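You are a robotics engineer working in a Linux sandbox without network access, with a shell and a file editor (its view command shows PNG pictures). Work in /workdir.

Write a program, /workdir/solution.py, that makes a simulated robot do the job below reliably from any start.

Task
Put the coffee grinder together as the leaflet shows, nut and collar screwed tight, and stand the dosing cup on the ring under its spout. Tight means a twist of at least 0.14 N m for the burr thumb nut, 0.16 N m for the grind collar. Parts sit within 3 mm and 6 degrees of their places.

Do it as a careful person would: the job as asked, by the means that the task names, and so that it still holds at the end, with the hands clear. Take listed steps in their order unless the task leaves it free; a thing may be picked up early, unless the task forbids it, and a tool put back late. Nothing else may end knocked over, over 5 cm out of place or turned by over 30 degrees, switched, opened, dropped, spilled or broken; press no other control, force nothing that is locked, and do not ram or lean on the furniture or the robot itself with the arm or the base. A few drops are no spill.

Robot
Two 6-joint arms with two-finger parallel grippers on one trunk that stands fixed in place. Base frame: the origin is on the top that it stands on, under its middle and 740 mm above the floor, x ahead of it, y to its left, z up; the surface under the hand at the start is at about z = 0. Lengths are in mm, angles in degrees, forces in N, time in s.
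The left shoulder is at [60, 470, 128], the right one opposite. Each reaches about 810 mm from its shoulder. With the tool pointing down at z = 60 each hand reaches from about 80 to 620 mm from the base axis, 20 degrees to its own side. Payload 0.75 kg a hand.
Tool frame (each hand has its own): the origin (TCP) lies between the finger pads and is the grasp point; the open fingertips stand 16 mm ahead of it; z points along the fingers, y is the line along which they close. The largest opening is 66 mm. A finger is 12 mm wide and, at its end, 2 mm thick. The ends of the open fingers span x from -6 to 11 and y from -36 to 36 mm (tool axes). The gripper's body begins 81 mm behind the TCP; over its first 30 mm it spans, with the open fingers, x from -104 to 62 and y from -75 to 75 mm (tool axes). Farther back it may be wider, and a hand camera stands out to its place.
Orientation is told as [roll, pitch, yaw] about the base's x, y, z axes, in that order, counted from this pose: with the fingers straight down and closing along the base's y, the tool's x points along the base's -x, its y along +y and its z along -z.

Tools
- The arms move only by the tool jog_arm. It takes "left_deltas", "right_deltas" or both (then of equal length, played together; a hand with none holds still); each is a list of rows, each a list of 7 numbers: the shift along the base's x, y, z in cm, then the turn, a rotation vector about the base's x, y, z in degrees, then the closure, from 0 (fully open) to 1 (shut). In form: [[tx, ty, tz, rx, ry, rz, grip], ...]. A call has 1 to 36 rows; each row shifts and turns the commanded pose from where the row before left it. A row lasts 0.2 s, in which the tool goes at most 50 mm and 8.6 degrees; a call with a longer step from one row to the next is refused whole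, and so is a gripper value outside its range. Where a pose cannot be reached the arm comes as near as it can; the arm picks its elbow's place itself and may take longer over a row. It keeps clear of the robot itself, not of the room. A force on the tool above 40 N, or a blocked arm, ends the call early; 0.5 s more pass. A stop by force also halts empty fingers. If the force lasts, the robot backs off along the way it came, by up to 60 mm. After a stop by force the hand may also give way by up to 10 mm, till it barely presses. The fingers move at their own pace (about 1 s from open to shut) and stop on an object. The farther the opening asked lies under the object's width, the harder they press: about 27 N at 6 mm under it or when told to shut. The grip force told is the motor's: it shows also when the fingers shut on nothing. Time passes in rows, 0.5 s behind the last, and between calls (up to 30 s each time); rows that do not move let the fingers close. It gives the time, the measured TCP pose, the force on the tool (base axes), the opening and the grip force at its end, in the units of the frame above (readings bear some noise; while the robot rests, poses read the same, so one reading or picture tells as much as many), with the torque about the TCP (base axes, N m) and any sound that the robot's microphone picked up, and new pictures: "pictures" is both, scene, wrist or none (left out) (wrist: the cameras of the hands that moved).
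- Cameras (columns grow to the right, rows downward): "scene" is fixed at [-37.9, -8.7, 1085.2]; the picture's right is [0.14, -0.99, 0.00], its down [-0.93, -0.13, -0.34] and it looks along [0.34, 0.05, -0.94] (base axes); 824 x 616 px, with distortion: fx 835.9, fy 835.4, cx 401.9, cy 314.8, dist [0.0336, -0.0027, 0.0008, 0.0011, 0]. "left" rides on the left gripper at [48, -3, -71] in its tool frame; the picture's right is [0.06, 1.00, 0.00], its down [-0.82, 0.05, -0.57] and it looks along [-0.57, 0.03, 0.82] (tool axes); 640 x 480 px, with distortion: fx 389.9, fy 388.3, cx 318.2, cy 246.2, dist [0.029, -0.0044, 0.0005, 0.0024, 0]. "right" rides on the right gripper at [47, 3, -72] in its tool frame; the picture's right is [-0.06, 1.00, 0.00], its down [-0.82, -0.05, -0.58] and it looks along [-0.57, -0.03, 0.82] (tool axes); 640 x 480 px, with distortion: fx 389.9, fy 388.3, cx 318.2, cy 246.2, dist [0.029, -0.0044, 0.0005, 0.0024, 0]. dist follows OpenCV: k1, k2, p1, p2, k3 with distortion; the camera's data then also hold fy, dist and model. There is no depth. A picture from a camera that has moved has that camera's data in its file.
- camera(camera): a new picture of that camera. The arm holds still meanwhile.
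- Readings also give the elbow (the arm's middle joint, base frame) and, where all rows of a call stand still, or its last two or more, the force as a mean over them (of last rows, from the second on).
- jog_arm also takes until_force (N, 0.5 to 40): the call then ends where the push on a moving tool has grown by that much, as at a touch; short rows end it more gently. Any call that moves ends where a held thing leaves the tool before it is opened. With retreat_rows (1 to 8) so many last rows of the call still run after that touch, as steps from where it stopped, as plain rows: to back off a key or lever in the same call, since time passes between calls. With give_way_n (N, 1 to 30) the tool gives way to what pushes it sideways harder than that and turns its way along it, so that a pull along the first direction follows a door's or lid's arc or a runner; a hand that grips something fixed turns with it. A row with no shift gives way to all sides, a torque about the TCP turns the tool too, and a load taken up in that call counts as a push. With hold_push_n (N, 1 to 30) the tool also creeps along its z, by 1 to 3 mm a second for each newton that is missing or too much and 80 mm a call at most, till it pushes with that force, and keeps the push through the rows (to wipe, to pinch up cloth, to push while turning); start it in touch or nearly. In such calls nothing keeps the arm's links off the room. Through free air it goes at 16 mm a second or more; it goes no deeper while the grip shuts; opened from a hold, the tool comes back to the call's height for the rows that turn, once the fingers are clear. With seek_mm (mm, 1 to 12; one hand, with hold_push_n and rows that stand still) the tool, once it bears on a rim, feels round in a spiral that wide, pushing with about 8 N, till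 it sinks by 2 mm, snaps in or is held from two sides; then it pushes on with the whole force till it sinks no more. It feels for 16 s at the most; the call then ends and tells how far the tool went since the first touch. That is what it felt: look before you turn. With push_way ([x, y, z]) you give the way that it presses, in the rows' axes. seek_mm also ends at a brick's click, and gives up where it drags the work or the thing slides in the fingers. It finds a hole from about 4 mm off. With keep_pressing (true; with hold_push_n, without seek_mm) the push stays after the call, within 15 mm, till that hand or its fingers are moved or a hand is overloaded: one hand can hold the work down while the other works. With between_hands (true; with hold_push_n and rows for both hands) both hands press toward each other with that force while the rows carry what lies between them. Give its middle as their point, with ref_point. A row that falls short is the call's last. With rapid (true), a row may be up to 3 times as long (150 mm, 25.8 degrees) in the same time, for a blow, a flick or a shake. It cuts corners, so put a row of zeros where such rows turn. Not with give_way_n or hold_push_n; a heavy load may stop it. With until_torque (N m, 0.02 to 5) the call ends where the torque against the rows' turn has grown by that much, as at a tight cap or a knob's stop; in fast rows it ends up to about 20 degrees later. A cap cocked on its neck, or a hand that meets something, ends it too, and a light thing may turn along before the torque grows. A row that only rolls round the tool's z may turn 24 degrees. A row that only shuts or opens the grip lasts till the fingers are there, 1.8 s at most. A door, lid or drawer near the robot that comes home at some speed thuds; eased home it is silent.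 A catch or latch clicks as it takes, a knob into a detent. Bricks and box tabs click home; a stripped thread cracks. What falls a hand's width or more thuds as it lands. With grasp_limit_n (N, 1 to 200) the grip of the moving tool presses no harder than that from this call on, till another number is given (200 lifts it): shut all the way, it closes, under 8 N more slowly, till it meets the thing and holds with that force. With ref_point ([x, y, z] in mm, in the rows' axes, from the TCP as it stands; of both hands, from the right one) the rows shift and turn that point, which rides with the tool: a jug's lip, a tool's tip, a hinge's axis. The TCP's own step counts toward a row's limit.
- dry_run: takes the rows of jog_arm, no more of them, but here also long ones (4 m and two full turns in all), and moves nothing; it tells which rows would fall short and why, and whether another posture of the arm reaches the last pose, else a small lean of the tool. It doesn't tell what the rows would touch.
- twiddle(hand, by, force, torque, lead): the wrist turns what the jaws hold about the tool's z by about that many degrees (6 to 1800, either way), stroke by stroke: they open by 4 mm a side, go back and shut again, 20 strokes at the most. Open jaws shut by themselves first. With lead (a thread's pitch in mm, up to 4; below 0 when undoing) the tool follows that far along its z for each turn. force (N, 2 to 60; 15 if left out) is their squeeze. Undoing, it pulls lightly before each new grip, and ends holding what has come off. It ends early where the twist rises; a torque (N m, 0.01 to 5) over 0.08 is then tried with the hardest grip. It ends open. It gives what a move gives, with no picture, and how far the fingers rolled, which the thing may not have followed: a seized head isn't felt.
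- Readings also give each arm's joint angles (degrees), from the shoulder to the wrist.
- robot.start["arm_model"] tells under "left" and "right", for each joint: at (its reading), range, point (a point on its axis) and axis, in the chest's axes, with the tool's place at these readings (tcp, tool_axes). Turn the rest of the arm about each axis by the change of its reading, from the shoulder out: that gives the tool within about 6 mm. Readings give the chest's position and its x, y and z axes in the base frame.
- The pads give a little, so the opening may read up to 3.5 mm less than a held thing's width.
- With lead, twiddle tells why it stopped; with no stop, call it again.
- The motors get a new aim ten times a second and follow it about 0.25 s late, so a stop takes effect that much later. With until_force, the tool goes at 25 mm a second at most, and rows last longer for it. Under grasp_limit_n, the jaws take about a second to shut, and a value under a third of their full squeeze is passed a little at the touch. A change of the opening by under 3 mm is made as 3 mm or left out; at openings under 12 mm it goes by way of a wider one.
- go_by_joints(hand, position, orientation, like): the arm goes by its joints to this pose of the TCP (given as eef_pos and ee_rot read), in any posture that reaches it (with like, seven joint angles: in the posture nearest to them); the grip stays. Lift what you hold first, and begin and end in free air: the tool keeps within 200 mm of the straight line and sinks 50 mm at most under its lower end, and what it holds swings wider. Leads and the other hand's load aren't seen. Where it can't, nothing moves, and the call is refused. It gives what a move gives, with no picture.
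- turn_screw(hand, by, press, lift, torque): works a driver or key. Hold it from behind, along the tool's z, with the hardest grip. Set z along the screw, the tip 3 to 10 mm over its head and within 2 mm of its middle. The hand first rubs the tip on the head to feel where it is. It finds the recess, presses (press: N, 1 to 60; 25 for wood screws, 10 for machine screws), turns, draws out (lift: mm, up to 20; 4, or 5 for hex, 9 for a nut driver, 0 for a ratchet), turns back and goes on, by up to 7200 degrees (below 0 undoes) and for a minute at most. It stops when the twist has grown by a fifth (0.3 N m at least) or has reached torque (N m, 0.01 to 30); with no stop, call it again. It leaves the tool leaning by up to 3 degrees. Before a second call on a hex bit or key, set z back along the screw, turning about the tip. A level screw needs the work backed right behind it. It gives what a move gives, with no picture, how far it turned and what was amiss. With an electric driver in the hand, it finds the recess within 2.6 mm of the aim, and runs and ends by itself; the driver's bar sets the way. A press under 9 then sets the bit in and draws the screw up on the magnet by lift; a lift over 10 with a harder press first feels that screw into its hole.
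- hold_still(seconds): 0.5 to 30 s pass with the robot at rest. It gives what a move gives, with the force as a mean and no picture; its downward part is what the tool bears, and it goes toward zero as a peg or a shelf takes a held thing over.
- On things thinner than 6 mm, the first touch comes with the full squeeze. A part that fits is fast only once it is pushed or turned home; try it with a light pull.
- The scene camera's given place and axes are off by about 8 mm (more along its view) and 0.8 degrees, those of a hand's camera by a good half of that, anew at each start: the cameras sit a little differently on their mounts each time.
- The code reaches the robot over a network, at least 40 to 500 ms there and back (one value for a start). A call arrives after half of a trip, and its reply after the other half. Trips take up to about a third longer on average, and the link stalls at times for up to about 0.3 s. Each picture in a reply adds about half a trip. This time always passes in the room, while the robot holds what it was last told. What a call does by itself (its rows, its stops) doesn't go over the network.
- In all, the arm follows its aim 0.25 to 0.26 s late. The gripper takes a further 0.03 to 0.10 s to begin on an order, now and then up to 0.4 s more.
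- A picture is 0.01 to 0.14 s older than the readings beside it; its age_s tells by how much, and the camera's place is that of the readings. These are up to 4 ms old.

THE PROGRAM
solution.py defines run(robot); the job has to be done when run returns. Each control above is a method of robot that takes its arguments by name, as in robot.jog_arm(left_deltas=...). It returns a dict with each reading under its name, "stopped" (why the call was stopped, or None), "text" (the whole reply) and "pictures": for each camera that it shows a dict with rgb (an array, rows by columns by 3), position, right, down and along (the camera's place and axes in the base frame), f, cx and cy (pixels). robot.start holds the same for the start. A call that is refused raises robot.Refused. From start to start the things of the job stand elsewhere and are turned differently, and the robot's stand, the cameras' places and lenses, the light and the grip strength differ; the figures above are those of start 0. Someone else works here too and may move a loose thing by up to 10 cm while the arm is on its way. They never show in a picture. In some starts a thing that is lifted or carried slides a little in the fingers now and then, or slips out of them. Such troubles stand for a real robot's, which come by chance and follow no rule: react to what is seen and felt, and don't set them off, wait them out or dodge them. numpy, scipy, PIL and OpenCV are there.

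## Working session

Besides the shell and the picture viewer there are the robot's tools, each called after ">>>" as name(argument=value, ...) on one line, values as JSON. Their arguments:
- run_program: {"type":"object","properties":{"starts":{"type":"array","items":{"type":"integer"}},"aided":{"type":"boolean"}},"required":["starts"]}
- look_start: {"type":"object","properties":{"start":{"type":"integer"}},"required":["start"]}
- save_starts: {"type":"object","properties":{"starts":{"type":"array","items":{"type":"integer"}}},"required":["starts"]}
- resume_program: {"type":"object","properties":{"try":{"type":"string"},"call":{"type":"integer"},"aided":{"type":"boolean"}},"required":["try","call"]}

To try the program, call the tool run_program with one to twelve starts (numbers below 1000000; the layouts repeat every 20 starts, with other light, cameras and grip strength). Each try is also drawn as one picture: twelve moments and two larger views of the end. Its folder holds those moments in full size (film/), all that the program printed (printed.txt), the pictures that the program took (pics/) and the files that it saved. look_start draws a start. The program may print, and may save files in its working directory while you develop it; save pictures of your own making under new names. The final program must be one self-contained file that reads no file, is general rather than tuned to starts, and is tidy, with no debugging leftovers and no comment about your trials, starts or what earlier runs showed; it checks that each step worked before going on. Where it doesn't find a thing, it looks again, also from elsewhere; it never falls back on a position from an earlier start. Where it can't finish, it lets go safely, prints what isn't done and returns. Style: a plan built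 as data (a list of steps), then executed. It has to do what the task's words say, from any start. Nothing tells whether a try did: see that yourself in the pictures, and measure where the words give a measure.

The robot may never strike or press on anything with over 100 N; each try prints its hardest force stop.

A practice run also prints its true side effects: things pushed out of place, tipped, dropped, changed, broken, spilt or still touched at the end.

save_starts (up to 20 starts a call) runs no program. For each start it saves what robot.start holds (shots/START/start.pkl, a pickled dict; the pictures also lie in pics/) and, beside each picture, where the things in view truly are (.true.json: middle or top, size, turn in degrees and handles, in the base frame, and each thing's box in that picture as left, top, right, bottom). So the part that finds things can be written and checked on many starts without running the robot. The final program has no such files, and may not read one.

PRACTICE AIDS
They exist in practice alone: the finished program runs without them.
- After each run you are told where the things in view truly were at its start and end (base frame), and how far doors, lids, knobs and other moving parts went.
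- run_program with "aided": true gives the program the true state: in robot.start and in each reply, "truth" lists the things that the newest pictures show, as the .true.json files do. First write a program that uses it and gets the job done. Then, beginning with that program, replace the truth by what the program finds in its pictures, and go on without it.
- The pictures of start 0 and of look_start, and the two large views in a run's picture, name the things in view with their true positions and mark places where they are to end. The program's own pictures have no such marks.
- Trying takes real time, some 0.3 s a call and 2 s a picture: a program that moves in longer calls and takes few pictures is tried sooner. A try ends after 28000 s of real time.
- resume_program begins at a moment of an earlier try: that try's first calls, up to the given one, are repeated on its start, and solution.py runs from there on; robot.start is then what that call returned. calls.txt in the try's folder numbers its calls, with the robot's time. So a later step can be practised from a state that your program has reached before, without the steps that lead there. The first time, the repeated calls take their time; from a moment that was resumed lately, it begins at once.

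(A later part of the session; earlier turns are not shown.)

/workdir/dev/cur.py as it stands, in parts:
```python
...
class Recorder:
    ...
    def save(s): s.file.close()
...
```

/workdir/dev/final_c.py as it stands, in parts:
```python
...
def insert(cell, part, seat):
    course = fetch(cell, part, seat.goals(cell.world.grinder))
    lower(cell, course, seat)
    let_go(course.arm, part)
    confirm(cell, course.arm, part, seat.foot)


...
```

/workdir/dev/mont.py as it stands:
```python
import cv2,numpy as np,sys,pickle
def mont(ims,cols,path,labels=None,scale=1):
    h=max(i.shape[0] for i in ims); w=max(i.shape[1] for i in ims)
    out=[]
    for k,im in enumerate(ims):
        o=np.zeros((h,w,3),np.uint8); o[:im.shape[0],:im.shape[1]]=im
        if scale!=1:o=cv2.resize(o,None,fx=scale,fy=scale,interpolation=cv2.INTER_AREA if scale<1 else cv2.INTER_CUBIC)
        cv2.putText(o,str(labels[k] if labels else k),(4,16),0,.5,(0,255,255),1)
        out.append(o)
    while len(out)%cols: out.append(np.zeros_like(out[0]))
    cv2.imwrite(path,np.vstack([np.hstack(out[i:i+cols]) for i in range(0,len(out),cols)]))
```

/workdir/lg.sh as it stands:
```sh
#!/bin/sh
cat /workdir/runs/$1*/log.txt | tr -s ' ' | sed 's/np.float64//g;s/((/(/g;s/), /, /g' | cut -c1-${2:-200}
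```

View /workdir/runs/042_start165/film.png

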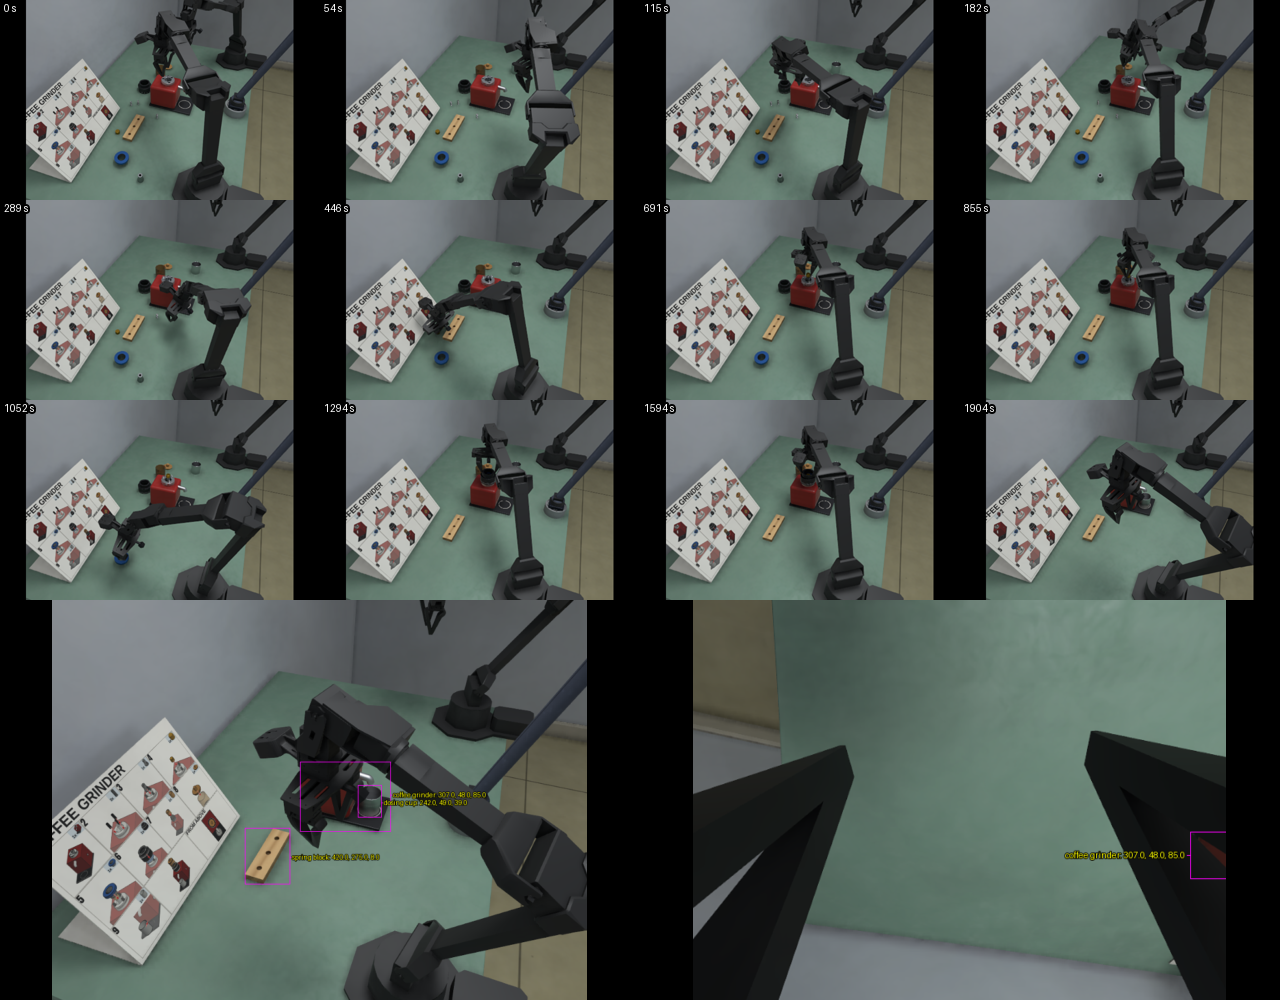

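```bash
cd /workdir && ls runs/042_start165/pics | grep png | tail -22 | tr '\n' ' '; cat dev/m.py; python3 - <<'E'
from PIL import Image, ImageDraw
import glob
runs=sorted(glob.glob('runs/042_start*'))
W=Image.new('RGB',(4*420,3*315))
for i,r in enumerate(runs):
    f=sorted(glob.glob(r+'/film/*.png'))[-1]
    im=Image.open(f).convert('RGB').resize((420,315))
    ImageDraw.Draw(im).text((4,4),r[-8:],fill=(255,255,0))
    W.paste(im,((i%4)*420,(i//4)*315))
W.save('pics/ends42.png')
E
```

```text
710_left.png 712_right.png 715_left.png 727_left.png 733_left.png 736_right.png 738_right.png 740_right.png 743_right.png 745_right.png 749_right.png 751_right.png 753_right.png 755_left.png 761_right.png 767_right.png 768_right.png 771_right.png 779_left.png 819_left.png 863_left.png 977_left.png "m.py RUN zoom file-prefixes... : montage of a run's pictures, upright"
import sys,glob,cv2,numpy as np
sys.path.insert(0,'/workdir/dev')
from mont import mont
run=glob.glob('/workdir/runs/'+sys.argv[1]+'*')[0];z=float(sys.argv[2]);ims=[];L=[]
for k in sys.argv[3:]:
    f=[f for f in sorted(glob.glob(run+'/pics/%03d_*.png'%int(k)))][0];im=cv2.imread(f)[::-1,::-1];H,W=im.shape[:2];w,h=int(W/z/2),int(H/z/2);cy=H//2+(30 if z>1.2 else 0);im=im[cy-h:cy+h,W//2-w:W//2+w]
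    ims.append(cv2.resize((255*(im/255.)**.75).astype(np.uint8),(512,384),interpolation=cv2.INTER_CUBIC));L.append(f.split('/')[-1])
mont(ims,3,'/workdir/pics/a.png',labels=L)
```

View /workdir/pics/ends42.png

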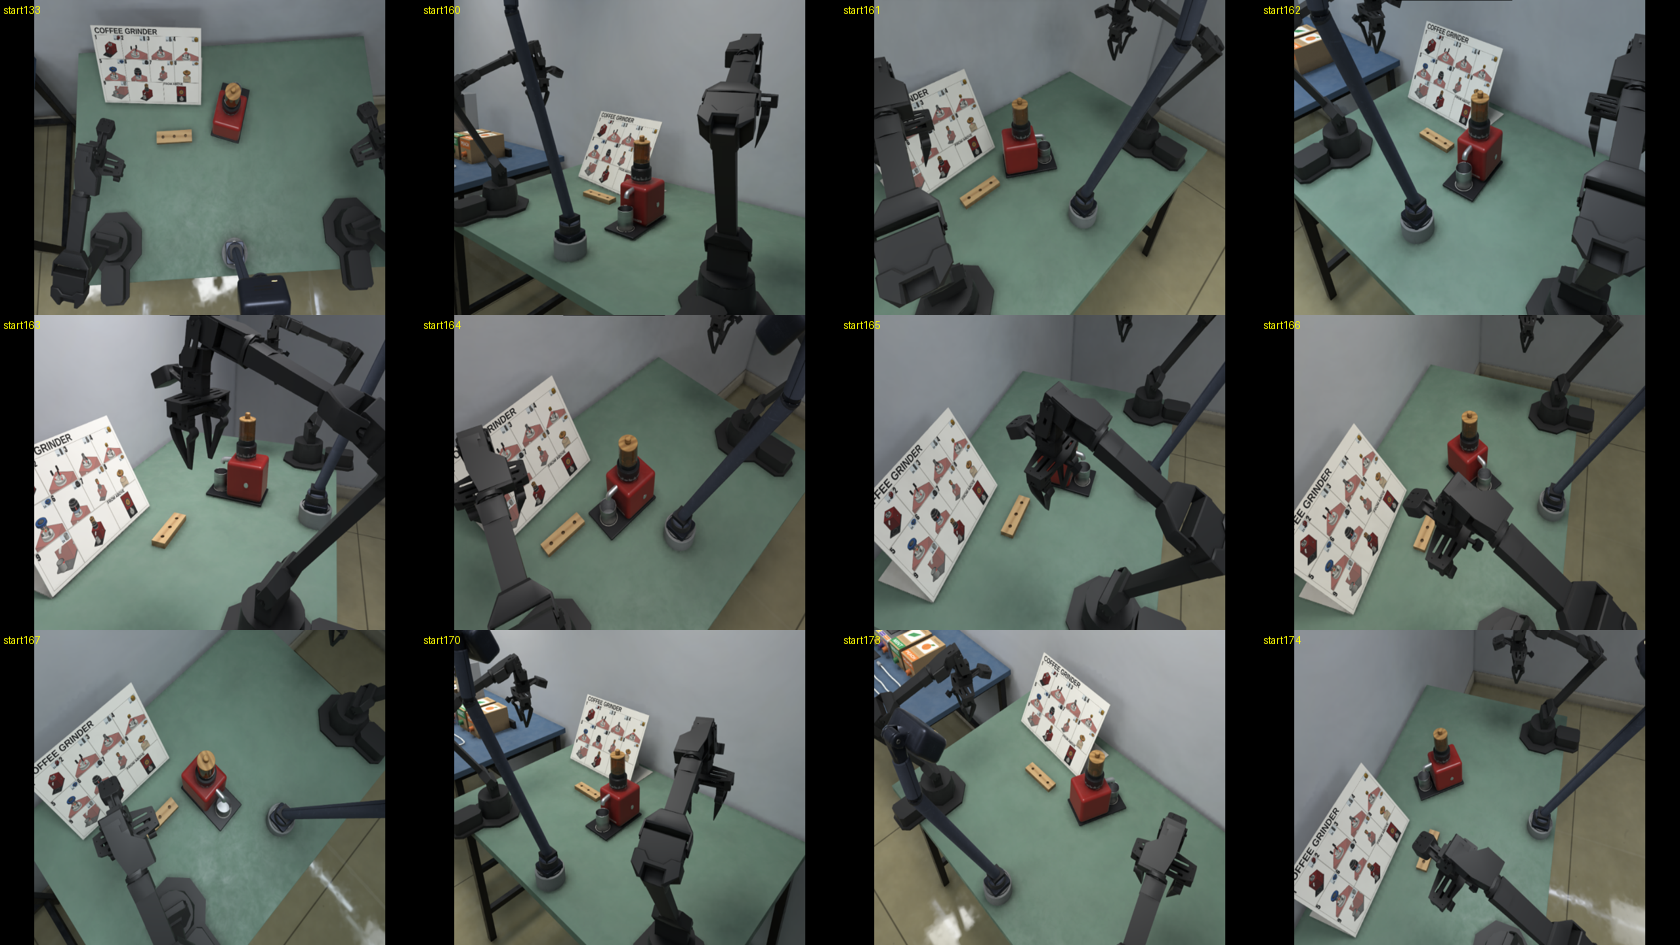

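```bash
cd /workdir && ls runs/042_start165/pics | grep png | sort -n | tail -14 | tr '\n' ' '; echo; head -c 1500 runs/042_start165/calls.txt; echo ...; tail -n 5 runs/042_start165/calls.txt | cut -c1-300; cat ev.sh; for r in runs/042_start*; do echo $r $(grep -ciE 'thud|crack|left the tool|slip' $r/calls.txt); done
```

```text
1248_right.png 1250_right.png 1252_right.png 1254_right.png 1257_right.png 1259_right.png 1263_right.png 1265_right.png 1267_right.png 1270_left.png 1273_right.png 1276_right.png 1281_right.png 1286_right.png 
1 0.9 s go_by_joints
2 4.2 s jog_arm
3 5.1 s go_by_joints
4 8.8 s jog_arm
5 9.7 s jog_arm
6 11.6 s jog_arm
7 12.5 s jog_arm
8 14.3 s jog_arm
9 15.2 s jog_arm
10 17.1 s jog_arm
11 18.0 s jog_arm
12 19.8 s jog_arm
13 21.1 s jog_arm
14 22.0 s jog_arm
15 26.4 s jog_arm
16 27.3 s jog_arm
17 30.3 s jog_arm
18 31.2 s jog_arm
19 35.6 s jog_arm
20 36.5 s jog_arm
21 39.2 s jog_arm
22 40.1 s jog_arm
23 42.9 s jog_arm
24 43.8 s jog_arm
25 47.6 s jog_arm
26 48.5 s jog_arm
27 53.6 s jog_arm
28 54.5 s jog_arm
29 56.9 s jog_arm
30 57.8 s jog_arm
31 60.4 s jog_arm
32 61.7 s jog_arm
33 62.6 s jog_arm
34 67.0 s jog_arm
35 67.8 s jog_arm
36 70.9 s jog_arm
37 71.7 s jog_arm
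38 75.9 s jog_arm
39 76.8 s jog_arm
40 79.5 s jog_arm
41 80.5 s jog_arm
42 83.3 s jog_arm
43 84.2 s jog_arm
44 88.0 s jog_arm
45 88.9 s jog_arm
46 94.1 s jog_arm
47 95.0 s jog_arm
48 97.2 s jog_arm
49 98.1 s jog_arm
50 100.7 s jog_arm
51 114.8 s jog_arm
52 115.7 s jog_arm
53 119.2 s jog_arm
54 120.1 s jog_arm
55 122.7 s jog_arm
56 123.6 s jog_arm
57 126.4 s jog_arm
58 130.3 s jog_arm
59 131.2 s jog_arm
60 134.8 s jog_arm
61 135.6 s jog_arm
62 138.4 s jog_arm
63 139.3 s jog_arm
64 143.4 s jog_arm
65 146.1 s jog_arm
66 147.0 s jog_arm
67 149.4 s jog_arm
68 150.3 s jog_arm
69 151.6 s jog_arm
70 152.5 s jog_arm
71 154.4 s jog_arm
72 155.7 s jog_arm
73 157.4 s jog_arm
74 158.3 s jog_arm
75 160.4 s jog_arm
76 161.3 s jog_arm
77 162.7 s jog_arm
78 163.8 s jog_arm
79 164.9 s jog_arm
80 166.0 s jog_arm
81 167.3 s jog_arm
82 168.8 s jog...
1217 1894.0 s jog_arm
1218 1895.3 s jog_arm
1219 1896.2 s jog_arm
1220 1899.5 s jog_arm
1221 1903.6 s jog_arm
#!/bin/sh
# ev.sh RUN: the unusual events of each start
for d in /workdir/runs/$1*; do r=$(basename $d); echo "#### $r $(grep -m1 ' grip ' $d/log.txt | cut -c1-18) $(tail -1 $d/log.txt | cut -c1-40)"; ./lg.sh $r ${2:-150} | grep "TROUBLE\|DISTURBED\|MAKE ROOM\|DROP\|FOUND\|FORGET\|SLID\|STOP\|seek ->\|^ moved\|BITE\|STROKE\|SET DOWN\|REFUSED\|Error\|Traceback" | sed 's/\["\(left\|right\) joints.*//;s/, .stopped in.*//' ; done
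runs/042_start133 0
runs/042_start160 0
runs/042_start161 0
runs/042_start162 0
runs/042_start163 0
runs/042_start164 0
runs/042_start165 0
runs/042_start166 0
runs/042_start167 0
runs/042_start170 0
runs/042_start173 0
runs/042_start174 0
```

```bash
cd /workdir && python3 dev/m.py 042_start165 1 1254 1257 1259 1270 1281 1286 && cat runs/042_start165/pics/1270_left.json | head -c 700
```

```text
{"position": [126.5, 286.8, 119.4], "right": [0.9712, 0.2368, -0.0243], "down": [0.0996, -0.3111, 0.9451], "along": [0.2161, -0.9204, -0.3257], "f": 389.9, "cx": 318.2, "cy": 246.2, "fy": 388.3, "dist": [0.029, -0.0044, 0.0005, 0.0024, 0], "model": "radial", "age_s": 0.038}
```

View /workdir/pics/a.png

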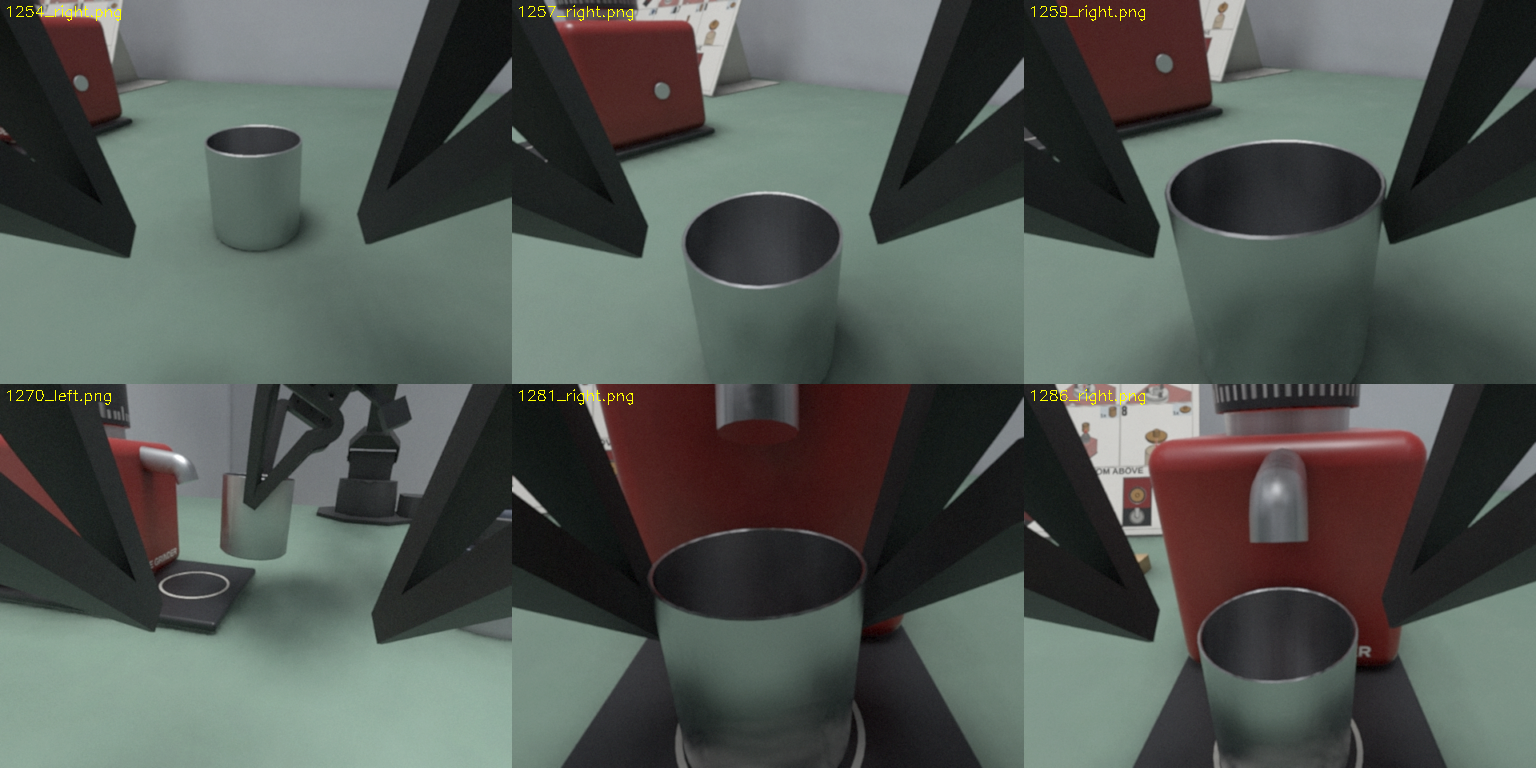

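```bash
cd /workdir && cat > dev/inner.py <<'E'
"inner.py RUN: per start, the last picture of the nut turning and pictures near the ring's set-down"
import sys,glob,cv2,json,numpy as np,os
sys.path.insert(0,'/workdir/dev')
from mont import mont
ims=[];L=[]
for r in sorted(glob.glob('/workdir/runs/'+sys.argv[1]+'_start*')):
    fs=sorted(glob.glob(r+'/pics/*_left.png')+glob.glob(r+'/pics/*_right.png'),key=lambda f:int(os.path.basename(f).split('_')[0]))
    # the first picture in which the ring is held (big blue), then the next of the other camera
    held=None
    for i,f in enumerate(fs):
        im=cv2.imread(f).astype(int)
        blue=((im[...,0]-im[...,2]>35)&(im[...,0]-im[...,1]>20)).mean()
        if blue>.045 and i>70: held=i;break
    hand=fs[held].split('_')[-1]
    j=next(k for k in range(held,len(fs)) if not fs[k].endswith(hand))
    im=cv2.imread(fs[j])[::-1,::-1];H,W=im.shape[:2];im=im[H//2-60:H//2+150,W//2-140:W//2+140]
    ims.append(cv2.resize((255*(im/255.)**.7).astype(np.uint8),(420,315),interpolation=cv2.INTER_CUBIC));L.append(r[-3:]+' '+os.path.basename(fs[j]))
mont(ims,4,'/workdir/pics/inner.png',labels=L)
E
python3 dev/inner.py 042; ls runs/042_start165/pics | grep png | sort -n | tail -19 | head -6 | tr '\n' ' '; python3 dev/m.py 042_start165 1 $(ls runs/042_start165/pics | grep png | sort -n | tail -18 | head -6 | cut -d_ -f1)
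```

```text
1227_right.png 1229_right.png 1231_left.png 1234_right.png 1243_right.png 1248_right.png 
```

View /workdir/pics/a.png

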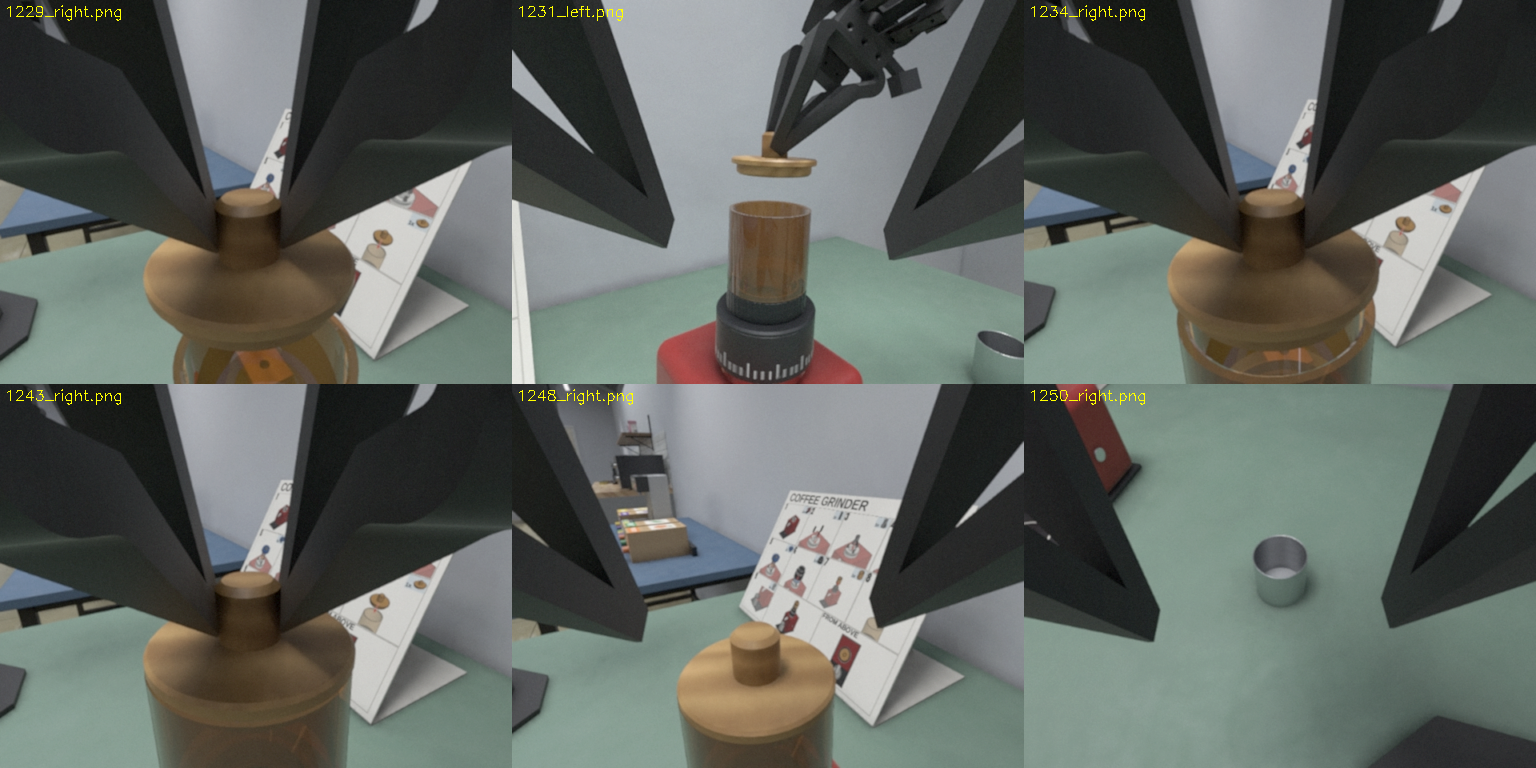

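View /workdir/pics/inner.png

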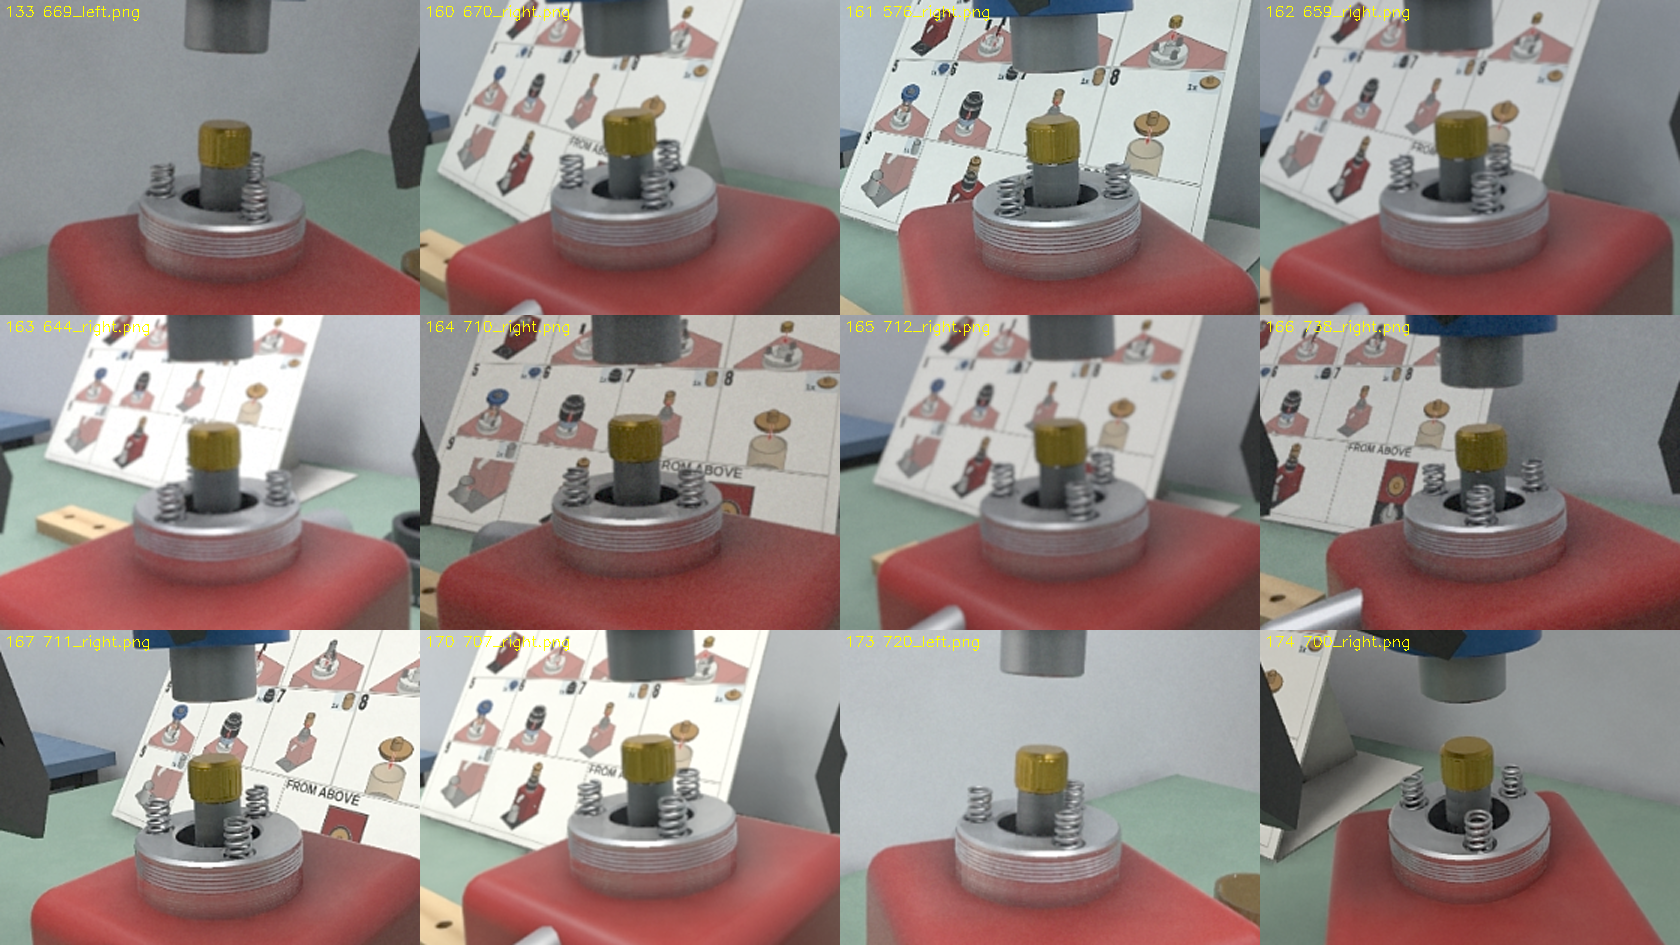

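```bash
cd /workdir && cmp solution.py dev/final_c.py
```

```text
(no output)
```

>>> run_program(starts=[168,169,171,172,175,176,177,178,179,186,193,194])

```text
start 168: the program ran to its end; ended at 2491 s after 1223 calls; force stops 0; side effects: none; picture: runs/043_start168/film.png
truly, at the start (base frame, mm): coffee grinder middle [281.0, 126.0, 85.0], turned -99.0 degrees; burr spring middle [131.0, 157.0, 13.0], turned -73.0 degrees; burr spring middle [420.0, 255.0, 13.0], turned 22.0 degrees; burr spring middle [245.0, 251.0, 13.0], turned 69.0 degrees; cone burr middle [455.0, 39.0, 17.0], turned 112.0 degrees; ring burr middle [219.0, 335.0, 15.0], turned 49.0 degrees; bean hopper middle [473.0, -166.0, 34.0], turned -17.0 degrees; hopper lid middle [192.0, -186.0, 14.0], turned -132.0 degrees; dosing cup middle [336.0, -13.0, 29.0], turned 95.0 degrees; burr thumb nut middle [310.0, -83.0, 8.0], turned 39.0 degrees; grind collar middle [335.0, -178.0, 26.0], turned 108.0 degrees; spring block middle [370.0, 325.0, 8.0], turned -90.0 degrees; grinder leaflet middle [592.0, 385.0, 133.0], turned -88.0 degrees
truly, at the end (base frame, mm): coffee grinder middle [280.0, 131.0, 85.0], turned -101.0 degrees; bean hopper middle [307.0, 126.0, 211.0], turned -39.0 degrees; hopper lid middle [307.0, 126.0, 252.0], turned -110.0 degrees; dosing cup middle [215.0, 143.0, 39.0], turned 59.0 degrees; grind collar middle [307.0, 125.0, 163.0], turned 128.0 degrees; spring block middle [370.0, 325.0, 8.0], turned -90.0 degrees; grinder leaflet middle [592.0, 385.0, 133.0], turned -88.0 degrees
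The grinder is assembled and the cup stands under its spout.

start 169: the program ran to its end; ended at 2081 s after 1283 calls; force stops 0; side effects: none; picture: runs/043_start169/film.png
truly, at the start (base frame, mm): coffee grinder middle [235.0, -11.0, 85.0], turned 95.0 degrees; burr spring middle [112.0, 265.0, 13.0], turned 3.0 degrees; burr spring middle [265.0, 232.0, 13.0], turned 158.0 degrees; burr spring middle [189.0, 134.0, 13.0], turned 52.0 degrees; cone burr middle [331.0, 399.0, 17.0], turned 170.0 degrees; ring burr middle [238.0, 317.0, 15.0], turned 59.0 degrees; bean hopper middle [233.0, -412.0, 34.0], turned 39.0 degrees; hopper lid middle [171.0, -186.0, 14.0], turned 61.0 degrees; dosing cup middle [-2.0, -136.0, 29.0], turned -59.0 degrees; burr thumb nut middle [243.0, 142.0, 8.0], turned 48.0 degrees; grind collar middle [318.0, -165.0, 26.0], turned -167.0 degrees; spring block middle [320.0, 225.0, 8.0], turned -90.0 degrees; grinder leaflet middle [517.0, 329.0, 133.0], turned -94.0 degrees
truly, at the end (base frame, mm): coffee grinder middle [236.0, -12.0, 85.0], turned 95.0 degrees; bean hopper middle [208.0, -15.0, 211.0], turned -165.0 degrees; hopper lid middle [207.0, -15.0, 252.0], turned 104.0 degrees; dosing cup middle [299.0, -7.0, 39.0], turned -10.0 degrees; grind collar middle [208.0, -15.0, 163.0], turned -139.0 degrees; spring block middle [320.0, 225.0, 8.0], turned -90.0 degrees; grinder leaflet middle [517.0, 329.0, 133.0], turned -94.0 degrees
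The grinder is assembled and the cup stands under its spout.

start 171: the program ran to its end; ended at 1934 s after 1226 calls; force stops 0; side effects: none; picture: runs/043_start171/film.png
truly, at the start (base frame, mm): coffee grinder middle [325.0, 117.0, 85.0], turned 92.0 degrees; burr spring middle [180.0, 73.0, 13.0], turned 104.0 degrees; burr spring middle [297.0, 227.0, 13.0], turned 58.0 degrees; burr spring middle [447.0, 217.0, 13.0], turned -178.0 degrees; cone burr middle [193.0, 280.0, 17.0], turned 106.0 degrees; ring burr middle [290.0, 296.0, 15.0], turned 128.0 degrees; bean hopper middle [444.0, -182.0, 34.0], turned -28.0 degrees; hopper lid middle [503.0, 40.0, 14.0], turned -49.0 degrees; dosing cup middle [170.0, -30.0, 29.0], turned -53.0 degrees; burr thumb nut middle [59.0, 298.0, 8.0], turned 11.0 degrees; grind collar middle [330.0, -195.0, 26.0], turned 98.0 degrees; spring block middle [370.0, 275.0, 8.0], turned -90.0 degrees; grinder leaflet middle [606.0, 360.0, 133.0], turned -92.0 degrees
truly, at the end (base frame, mm): coffee grinder middle [325.0, 117.0, 85.0], turned 92.0 degrees; bean hopper middle [298.0, 115.0, 211.0], turned 60.0 degrees; hopper lid middle [298.0, 116.0, 252.0], turned -42.0 degrees; dosing cup middle [392.0, 119.0, 39.0], turned -176.0 degrees; grind collar middle [297.0, 116.0, 163.0], turned 111.0 degrees; spring block middle [370.0, 275.0, 8.0], turned -90.0 degrees; grinder leaflet middle [606.0, 360.0, 133.0], turned -92.0 degrees
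The grinder is assembled and the cup stands under its spout.

start 172: the program ran to its end; ended at 1829 s after 1060 calls; force stops 0; side effects: none; picture: runs/043_start172/film.png
truly, at the start (base frame, mm): coffee grinder middle [232.0, 35.0, 85.0], turned -90.0 degrees; burr spring middle [384.0, 141.0, 13.0], turned -1.0 degrees; burr spring middle [428.0, 269.0, 13.0], turned -61.0 degrees; burr spring middle [415.0, 374.0, 13.0], turned -26.0 degrees; cone burr middle [67.0, 40.0, 17.0], turned 175.0 degrees; ring burr middle [217.0, 256.0, 15.0], turned 62.0 degrees; bean hopper middle [169.0, -86.0, 34.0], turned 112.0 degrees; hopper lid middle [476.0, 7.0, 14.0], turned -7.0 degrees; dosing cup middle [251.0, -265.0, 29.0], turned 35.0 degrees; burr thumb nut middle [39.0, 147.0, 8.0], turned 78.0 degrees; grind collar middle [444.0, -263.0, 26.0], turned -76.0 degrees; spring block middle [320.0, 275.0, 8.0], turned -90.0 degrees; grinder leaflet middle [554.0, 324.0, 133.0], turned -92.0 degrees
truly, at the end (base frame, mm): coffee grinder middle [232.0, 35.0, 85.0], turned -90.0 degrees; bean hopper middle [260.0, 35.0, 211.0], turned 105.0 degrees; hopper lid middle [260.0, 35.0, 252.0], turned -34.0 degrees; dosing cup middle [167.0, 35.0, 39.0], turned -16.0 degrees; grind collar middle [260.0, 35.0, 163.0], turned 1.0 degrees; spring block middle [320.0, 275.0, 8.0], turned -90.0 degrees; grinder leaflet middle [554.0, 324.0, 133.0], turned -92.0 degrees
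The grinder is assembled and the cup stands under its spout.

start 175: the program ran to its end; ended at 2142 s after 1156 calls; force stops 0; side effects: none; picture: runs/043_start175/film.png
truly, at the start (base frame, mm): coffee grinder middle [241.0, -151.0, 85.0], turned -75.0 degrees; burr spring middle [314.0, 224.0, 13.0], turned -35.0 degrees; burr spring middle [342.0, 125.0, 13.0], turned 92.0 degrees; burr spring middle [356.0, 284.0, 13.0], turned -156.0 degrees; cone burr middle [170.0, 169.0, 17.0], turned 113.0 degrees; ring burr middle [458.0, 37.0, 15.0], turned -68.0 degrees; bean hopper middle [462.0, -235.0, 34.0], turned 96.0 degrees; hopper lid middle [230.0, -304.0, 14.0], turned -173.0 degrees; dosing cup middle [427.0, -135.0, 29.0], turned -180.0 degrees; burr thumb nut middle [351.0, 1.0, 8.0], turned 79.0 degrees; grind collar middle [335.0, -365.0, 26.0], turned -19.0 degrees; grinder leaflet middle [579.0, 310.0, 133.0], turned -91.0 degrees; spring block middle [420.0, 175.0, 8.0], turned -90.0 degrees
truly, at the end (base frame, mm): coffee grinder middle [233.0, -155.0, 85.0], turned -75.0 degrees; bean hopper middle [260.0, -148.0, 211.0], turned 125.0 degrees; hopper lid middle [260.0, -148.0, 252.0], turned -153.0 degrees; dosing cup middle [171.0, -170.0, 39.0], turned 68.0 degrees; grind collar middle [260.0, -148.0, 163.0], turned 29.0 degrees; grinder leaflet middle [579.0, 310.0, 133.0], turned -91.0 degrees; spring block middle [420.0, 175.0, 8.0], turned -90.0 degrees
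The grinder is assembled and the cup stands under its spout.

start 176: the program ran to its end; ended at 1864 s after 1230 calls; force stops 0; side effects: none; picture: runs/043_start176/film.png
truly, at the start (base frame, mm): coffee grinder middle [219.0, 111.0, 85.0], turned -18.0 degrees; burr spring middle [400.0, -85.0, 13.0], turned 1.0 degrees; burr spring middle [385.0, 198.0, 13.0], turned -22.0 degrees; burr spring middle [493.0, 115.0, 13.0], turned -2.0 degrees; cone burr middle [243.0, -110.0, 17.0], turned -8.0 degrees; ring burr middle [394.0, 362.0, 15.0], turned 177.0 degrees; bean hopper middle [120.0, -278.0, 34.0], turned -47.0 degrees; hopper lid middle [633.0, -78.0, 14.0], turned 100.0 degrees; dosing cup middle [419.0, -151.0, 29.0], turned 102.0 degrees; burr thumb nut middle [453.0, 14.0, 8.0], turned 44.0 degrees; grind collar middle [395.0, -283.0, 26.0], turned 30.0 degrees; spring block middle [420.0, 225.0, 8.0], turned -90.0 degrees
truly, at the end (base frame, mm): coffee grinder middle [214.0, 111.0, 85.0], turned -21.0 degrees; bean hopper middle [224.0, 137.0, 211.0], turned 59.0 degrees; hopper lid middle [224.0, 138.0, 252.0], turned 139.0 degrees; dosing cup middle [191.0, 52.0, 39.0], turned 132.0 degrees; grind collar middle [224.0, 137.0, 163.0], turned 175.0 degrees; spring block middle [420.0, 225.0, 8.0], turned -90.0 degrees; grinder leaflet middle [584.0, 385.0, 133.0], turned -97.0 degrees
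The grinder is assembled and the cup stands under its spout.

start 177: the program ran to its end; ended at 1935 s after 1322 calls; force stops 0; side effects: none; picture: runs/043_start177/film.png
truly, at the start (base frame, mm): coffee grinder middle [433.0, -40.0, 85.0], turned 12.0 degrees; burr spring middle [356.0, 222.0, 13.0], turned 0.0 degrees; burr spring middle [466.0, 166.0, 13.0], turned -117.0 degrees; burr spring middle [264.0, 103.0, 13.0], turned 127.0 degrees; cone burr middle [388.0, 332.0, 17.0], turned 73.0 degrees; ring burr middle [252.0, 418.0, 15.0], turned 48.0 degrees; bean hopper middle [366.0, -218.0, 34.0], turned -133.0 degrees; hopper lid middle [253.0, -57.0, 14.0], turned 5.0 degrees; dosing cup middle [603.0, -169.0, 29.0], turned -115.0 degrees; burr thumb nut middle [311.0, 198.0, 8.0], turned 145.0 degrees; grind collar middle [373.0, -345.0, 26.0], turned -94.0 degrees; spring block middle [420.0, 225.0, 8.0], turned -90.0 degrees; grinder leaflet middle [619.0, 361.0, 133.0], turned -82.0 degrees
truly, at the end (base frame, mm): coffee grinder middle [433.0, -41.0, 85.0], turned 12.0 degrees; bean hopper middle [427.0, -14.0, 211.0], turned -120.0 degrees; hopper lid middle [427.0, -14.0, 252.0], turned 55.0 degrees; dosing cup middle [446.0, -104.0, 39.0], turned -45.0 degrees; grind collar middle [427.0, -13.0, 163.0], turned -107.0 degrees; spring block middle [420.0, 225.0, 8.0], turned -90.0 degrees
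The grinder is assembled and the cup stands under its spout.

start 178: the program ran to its end; ended at 2024 s after 1225 calls; force stops 0; side effects: none; picture: runs/043_start178/film.png
truly, at the start (base frame, mm): coffee grinder middle [244.0, 27.0, 85.0], turned 95.0 degrees; burr spring middle [501.0, 349.0, 13.0], turned 27.0 degrees; burr spring middle [311.0, 249.0, 13.0], turned 88.0 degrees; burr spring middle [363.0, 333.0, 13.0], turned -38.0 degrees; ring burr middle [238.0, 490.0, 15.0], turned -25.0 degrees; bean hopper middle [477.0, -161.0, 34.0], turned 46.0 degrees; hopper lid middle [239.0, -226.0, 14.0], turned 96.0 degrees; dosing cup middle [432.0, 118.0, 29.0], turned -37.0 degrees; burr thumb nut middle [477.0, 253.0, 8.0], turned -108.0 degrees; grind collar middle [477.0, -2.0, 26.0], turned -45.0 degrees; spring block middle [420.0, 325.0, 8.0], turned -90.0 degrees; grinder leaflet middle [644.0, 367.0, 133.0], turned -94.0 degrees
truly, at the end (base frame, mm): coffee grinder middle [245.0, 28.0, 85.0], turned 96.0 degrees; bean hopper middle [217.0, 26.0, 211.0], turned 81.0 degrees; hopper lid middle [217.0, 26.0, 252.0], turned 118.0 degrees; dosing cup middle [309.0, 36.0, 39.0], turned -155.0 degrees; grind collar middle [217.0, 26.0, 163.0], turned -60.0 degrees; spring block middle [420.0, 325.0, 8.0], turned -90.0 degrees
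The grinder is assembled and the cup stands under its spout.

start 179: the program ran to its end; ended at 1858 s after 1104 calls; force stops 0; side effects: none; picture: runs/043_start179/film.png
truly, at the start (base frame, mm): coffee grinder middle [282.0, 87.0, 85.0], turned -85.0 degrees; burr spring middle [345.0, 356.0, 13.0], turned -30.0 degrees; burr spring middle [418.0, 136.0, 13.0], turned 121.0 degrees; burr spring middle [423.0, 92.0, 13.0], turned 87.0 degrees; cone burr middle [242.0, 415.0, 17.0], turned 30.0 degrees; ring burr middle [315.0, 272.0, 15.0], turned 82.0 degrees; bean hopper middle [501.0, -270.0, 34.0], turned -131.0 degrees; hopper lid middle [356.0, -147.0, 14.0], turned -33.0 degrees; dosing cup middle [242.0, -89.0, 29.0], turned 118.0 degrees; burr thumb nut middle [495.0, 185.0, 8.0], turned -71.0 degrees; grind collar middle [492.0, -70.0, 26.0], turned -176.0 degrees; spring block middle [420.0, 275.0, 8.0], turned -90.0 degrees; grinder leaflet middle [643.0, 305.0, 133.0], turned -88.0 degrees
truly, at the end (base frame, mm): coffee grinder middle [282.0, 87.0, 85.0], turned -85.0 degrees; bean hopper middle [310.0, 89.0, 211.0], turned -146.0 degrees; hopper lid middle [310.0, 88.0, 252.0], turned -84.0 degrees; dosing cup middle [217.0, 80.0, 39.0], turned 63.0 degrees; grind collar middle [310.0, 89.0, 163.0], turned -172.0 degrees; spring block middle [420.0, 275.0, 8.0], turned -90.0 degrees
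The grinder is assembled and the cup stands under its spout.

start 186: the program ran to its end; ended at 1885 s after 1132 calls; force stops 0; side effects: none; picture: runs/043_start186/film.png
truly, at the start (base frame, mm): coffee grinder middle [326.0, -40.0, 85.0], turned -120.0 degrees; burr spring middle [453.0, 124.0, 13.0], turned 81.0 degrees; burr spring middle [411.0, 427.0, 13.0], turned 166.0 degrees; burr spring middle [497.0, 199.0, 13.0], turned -37.0 degrees; cone burr middle [171.0, 366.0, 17.0], turned 7.0 degrees; ring burr middle [272.0, 285.0, 15.0], turned -17.0 degrees; bean hopper middle [210.0, -383.0, 34.0], turned 22.0 degrees; hopper lid middle [220.0, -270.0, 14.0], turned 27.0 degrees; dosing cup middle [547.0, -11.0, 29.0], turned 143.0 degrees; burr thumb nut middle [244.0, 159.0, 8.0], turned -89.0 degrees; grind collar middle [527.0, -135.0, 26.0], turned 174.0 degrees; spring block middle [420.0, 225.0, 8.0], turned -90.0 degrees; grinder leaflet middle [644.0, 327.0, 133.0], turned -86.0 degrees
truly, at the end (base frame, mm): coffee grinder middle [326.0, -39.0, 85.0], turned -120.0 degrees; bean hopper middle [350.0, -53.0, 211.0], turned -68.0 degrees; hopper lid middle [351.0, -53.0, 252.0], turned 30.0 degrees; dosing cup middle [271.0, -6.0, 39.0], turned 168.0 degrees; grind collar middle [350.0, -53.0, 163.0], turned -149.0 degrees; spring block middle [420.0, 225.0, 8.0], turned -90.0 degrees
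The grinder is assembled and the cup stands under its spout.

start 193: the program ran to its end; ended at 3494 s after 1894 calls; force stops 0; side effects: none; picture: runs/043_start193/film.png
truly, at the start (base frame, mm): coffee grinder middle [502.0, -21.0, 85.0], turned 72.0 degrees; burr spring middle [326.0, 189.0, 13.0], turned -24.0 degrees; burr spring middle [236.0, 234.0, 13.0], turned -171.0 degrees; cone burr middle [434.0, 367.0, 17.0], turned 132.0 degrees; ring burr middle [266.0, 133.0, 15.0], turned 13.0 degrees; bean hopper middle [453.0, -193.0, 34.0], turned -118.0 degrees; hopper lid middle [422.0, -311.0, 14.0], turned -2.0 degrees; dosing cup middle [279.0, -88.0, 29.0], turned 111.0 degrees; burr thumb nut middle [352.0, 4.0, 8.0], turned 164.0 degrees; grind collar middle [197.0, -240.0, 26.0], turned -62.0 degrees; spring block middle [420.0, 225.0, 8.0], turned -90.0 degrees; grinder leaflet middle [650.0, 307.0, 133.0], turned -94.0 degrees
truly, at the end (base frame, mm): coffee grinder middle [501.0, -27.0, 85.0], turned 70.0 degrees; bean hopper middle [474.0, -17.0, 211.0], turned -56.0 degrees; hopper lid middle [474.0, -17.0, 252.0], turned -58.0 degrees; dosing cup middle [566.0, -49.0, 39.0], turned 75.0 degrees; grind collar middle [475.0, -17.0, 163.0], turned -141.0 degrees; spring block middle [420.0, 225.0, 8.0], turned -90.0 degrees
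Not done, as the cup is nowhere to be seen: stand the cup on the ring under the spout

start 194: the program ran to its end; ended at 1999 s after 1234 calls; force stops 0; side effects: none; picture: runs/043_start194/film.png
truly, at the start (base frame, mm): coffee grinder middle [488.0, -73.0, 85.0], turned 130.0 degrees; burr spring middle [293.0, 129.0, 13.0], turned -112.0 degrees; burr spring middle [501.0, 285.0, 13.0], turned -179.0 degrees; burr spring middle [350.0, 194.0, 13.0], turned 152.0 degrees; cone burr middle [511.0, 359.0, 17.0], turned 179.0 degrees; ring burr middle [132.0, 289.0, 15.0], turned 175.0 degrees; bean hopper middle [485.0, -375.0, 34.0], turned -147.0 degrees; hopper lid middle [537.0, -248.0, 14.0], turned -136.0 degrees; dosing cup middle [130.0, -211.0, 29.0], turned 93.0 degrees; burr thumb nut middle [259.0, 50.0, 8.0], turned -161.0 degrees; grind collar middle [197.0, -90.0, 26.0], turned -165.0 degrees; spring block middle [420.0, 225.0, 8.0], turned -90.0 degrees; grinder leaflet middle [648.0, 343.0, 133.0], turned -92.0 degrees
truly, at the end (base frame, mm): coffee grinder middle [488.0, -73.0, 85.0], turned 130.0 degrees; bean hopper middle [467.0, -91.0, 211.0], turned -116.0 degrees; hopper lid middle [467.0, -91.0, 252.0], turned -124.0 degrees; dosing cup middle [538.0, -31.0, 39.0], turned 112.0 degrees; grind collar middle [466.0, -91.0, 163.0], turned -161.0 degrees; spring block middle [420.0, 225.0, 8.0], turned -90.0 degrees
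The grinder is assembled and the cup stands under its spout.
```

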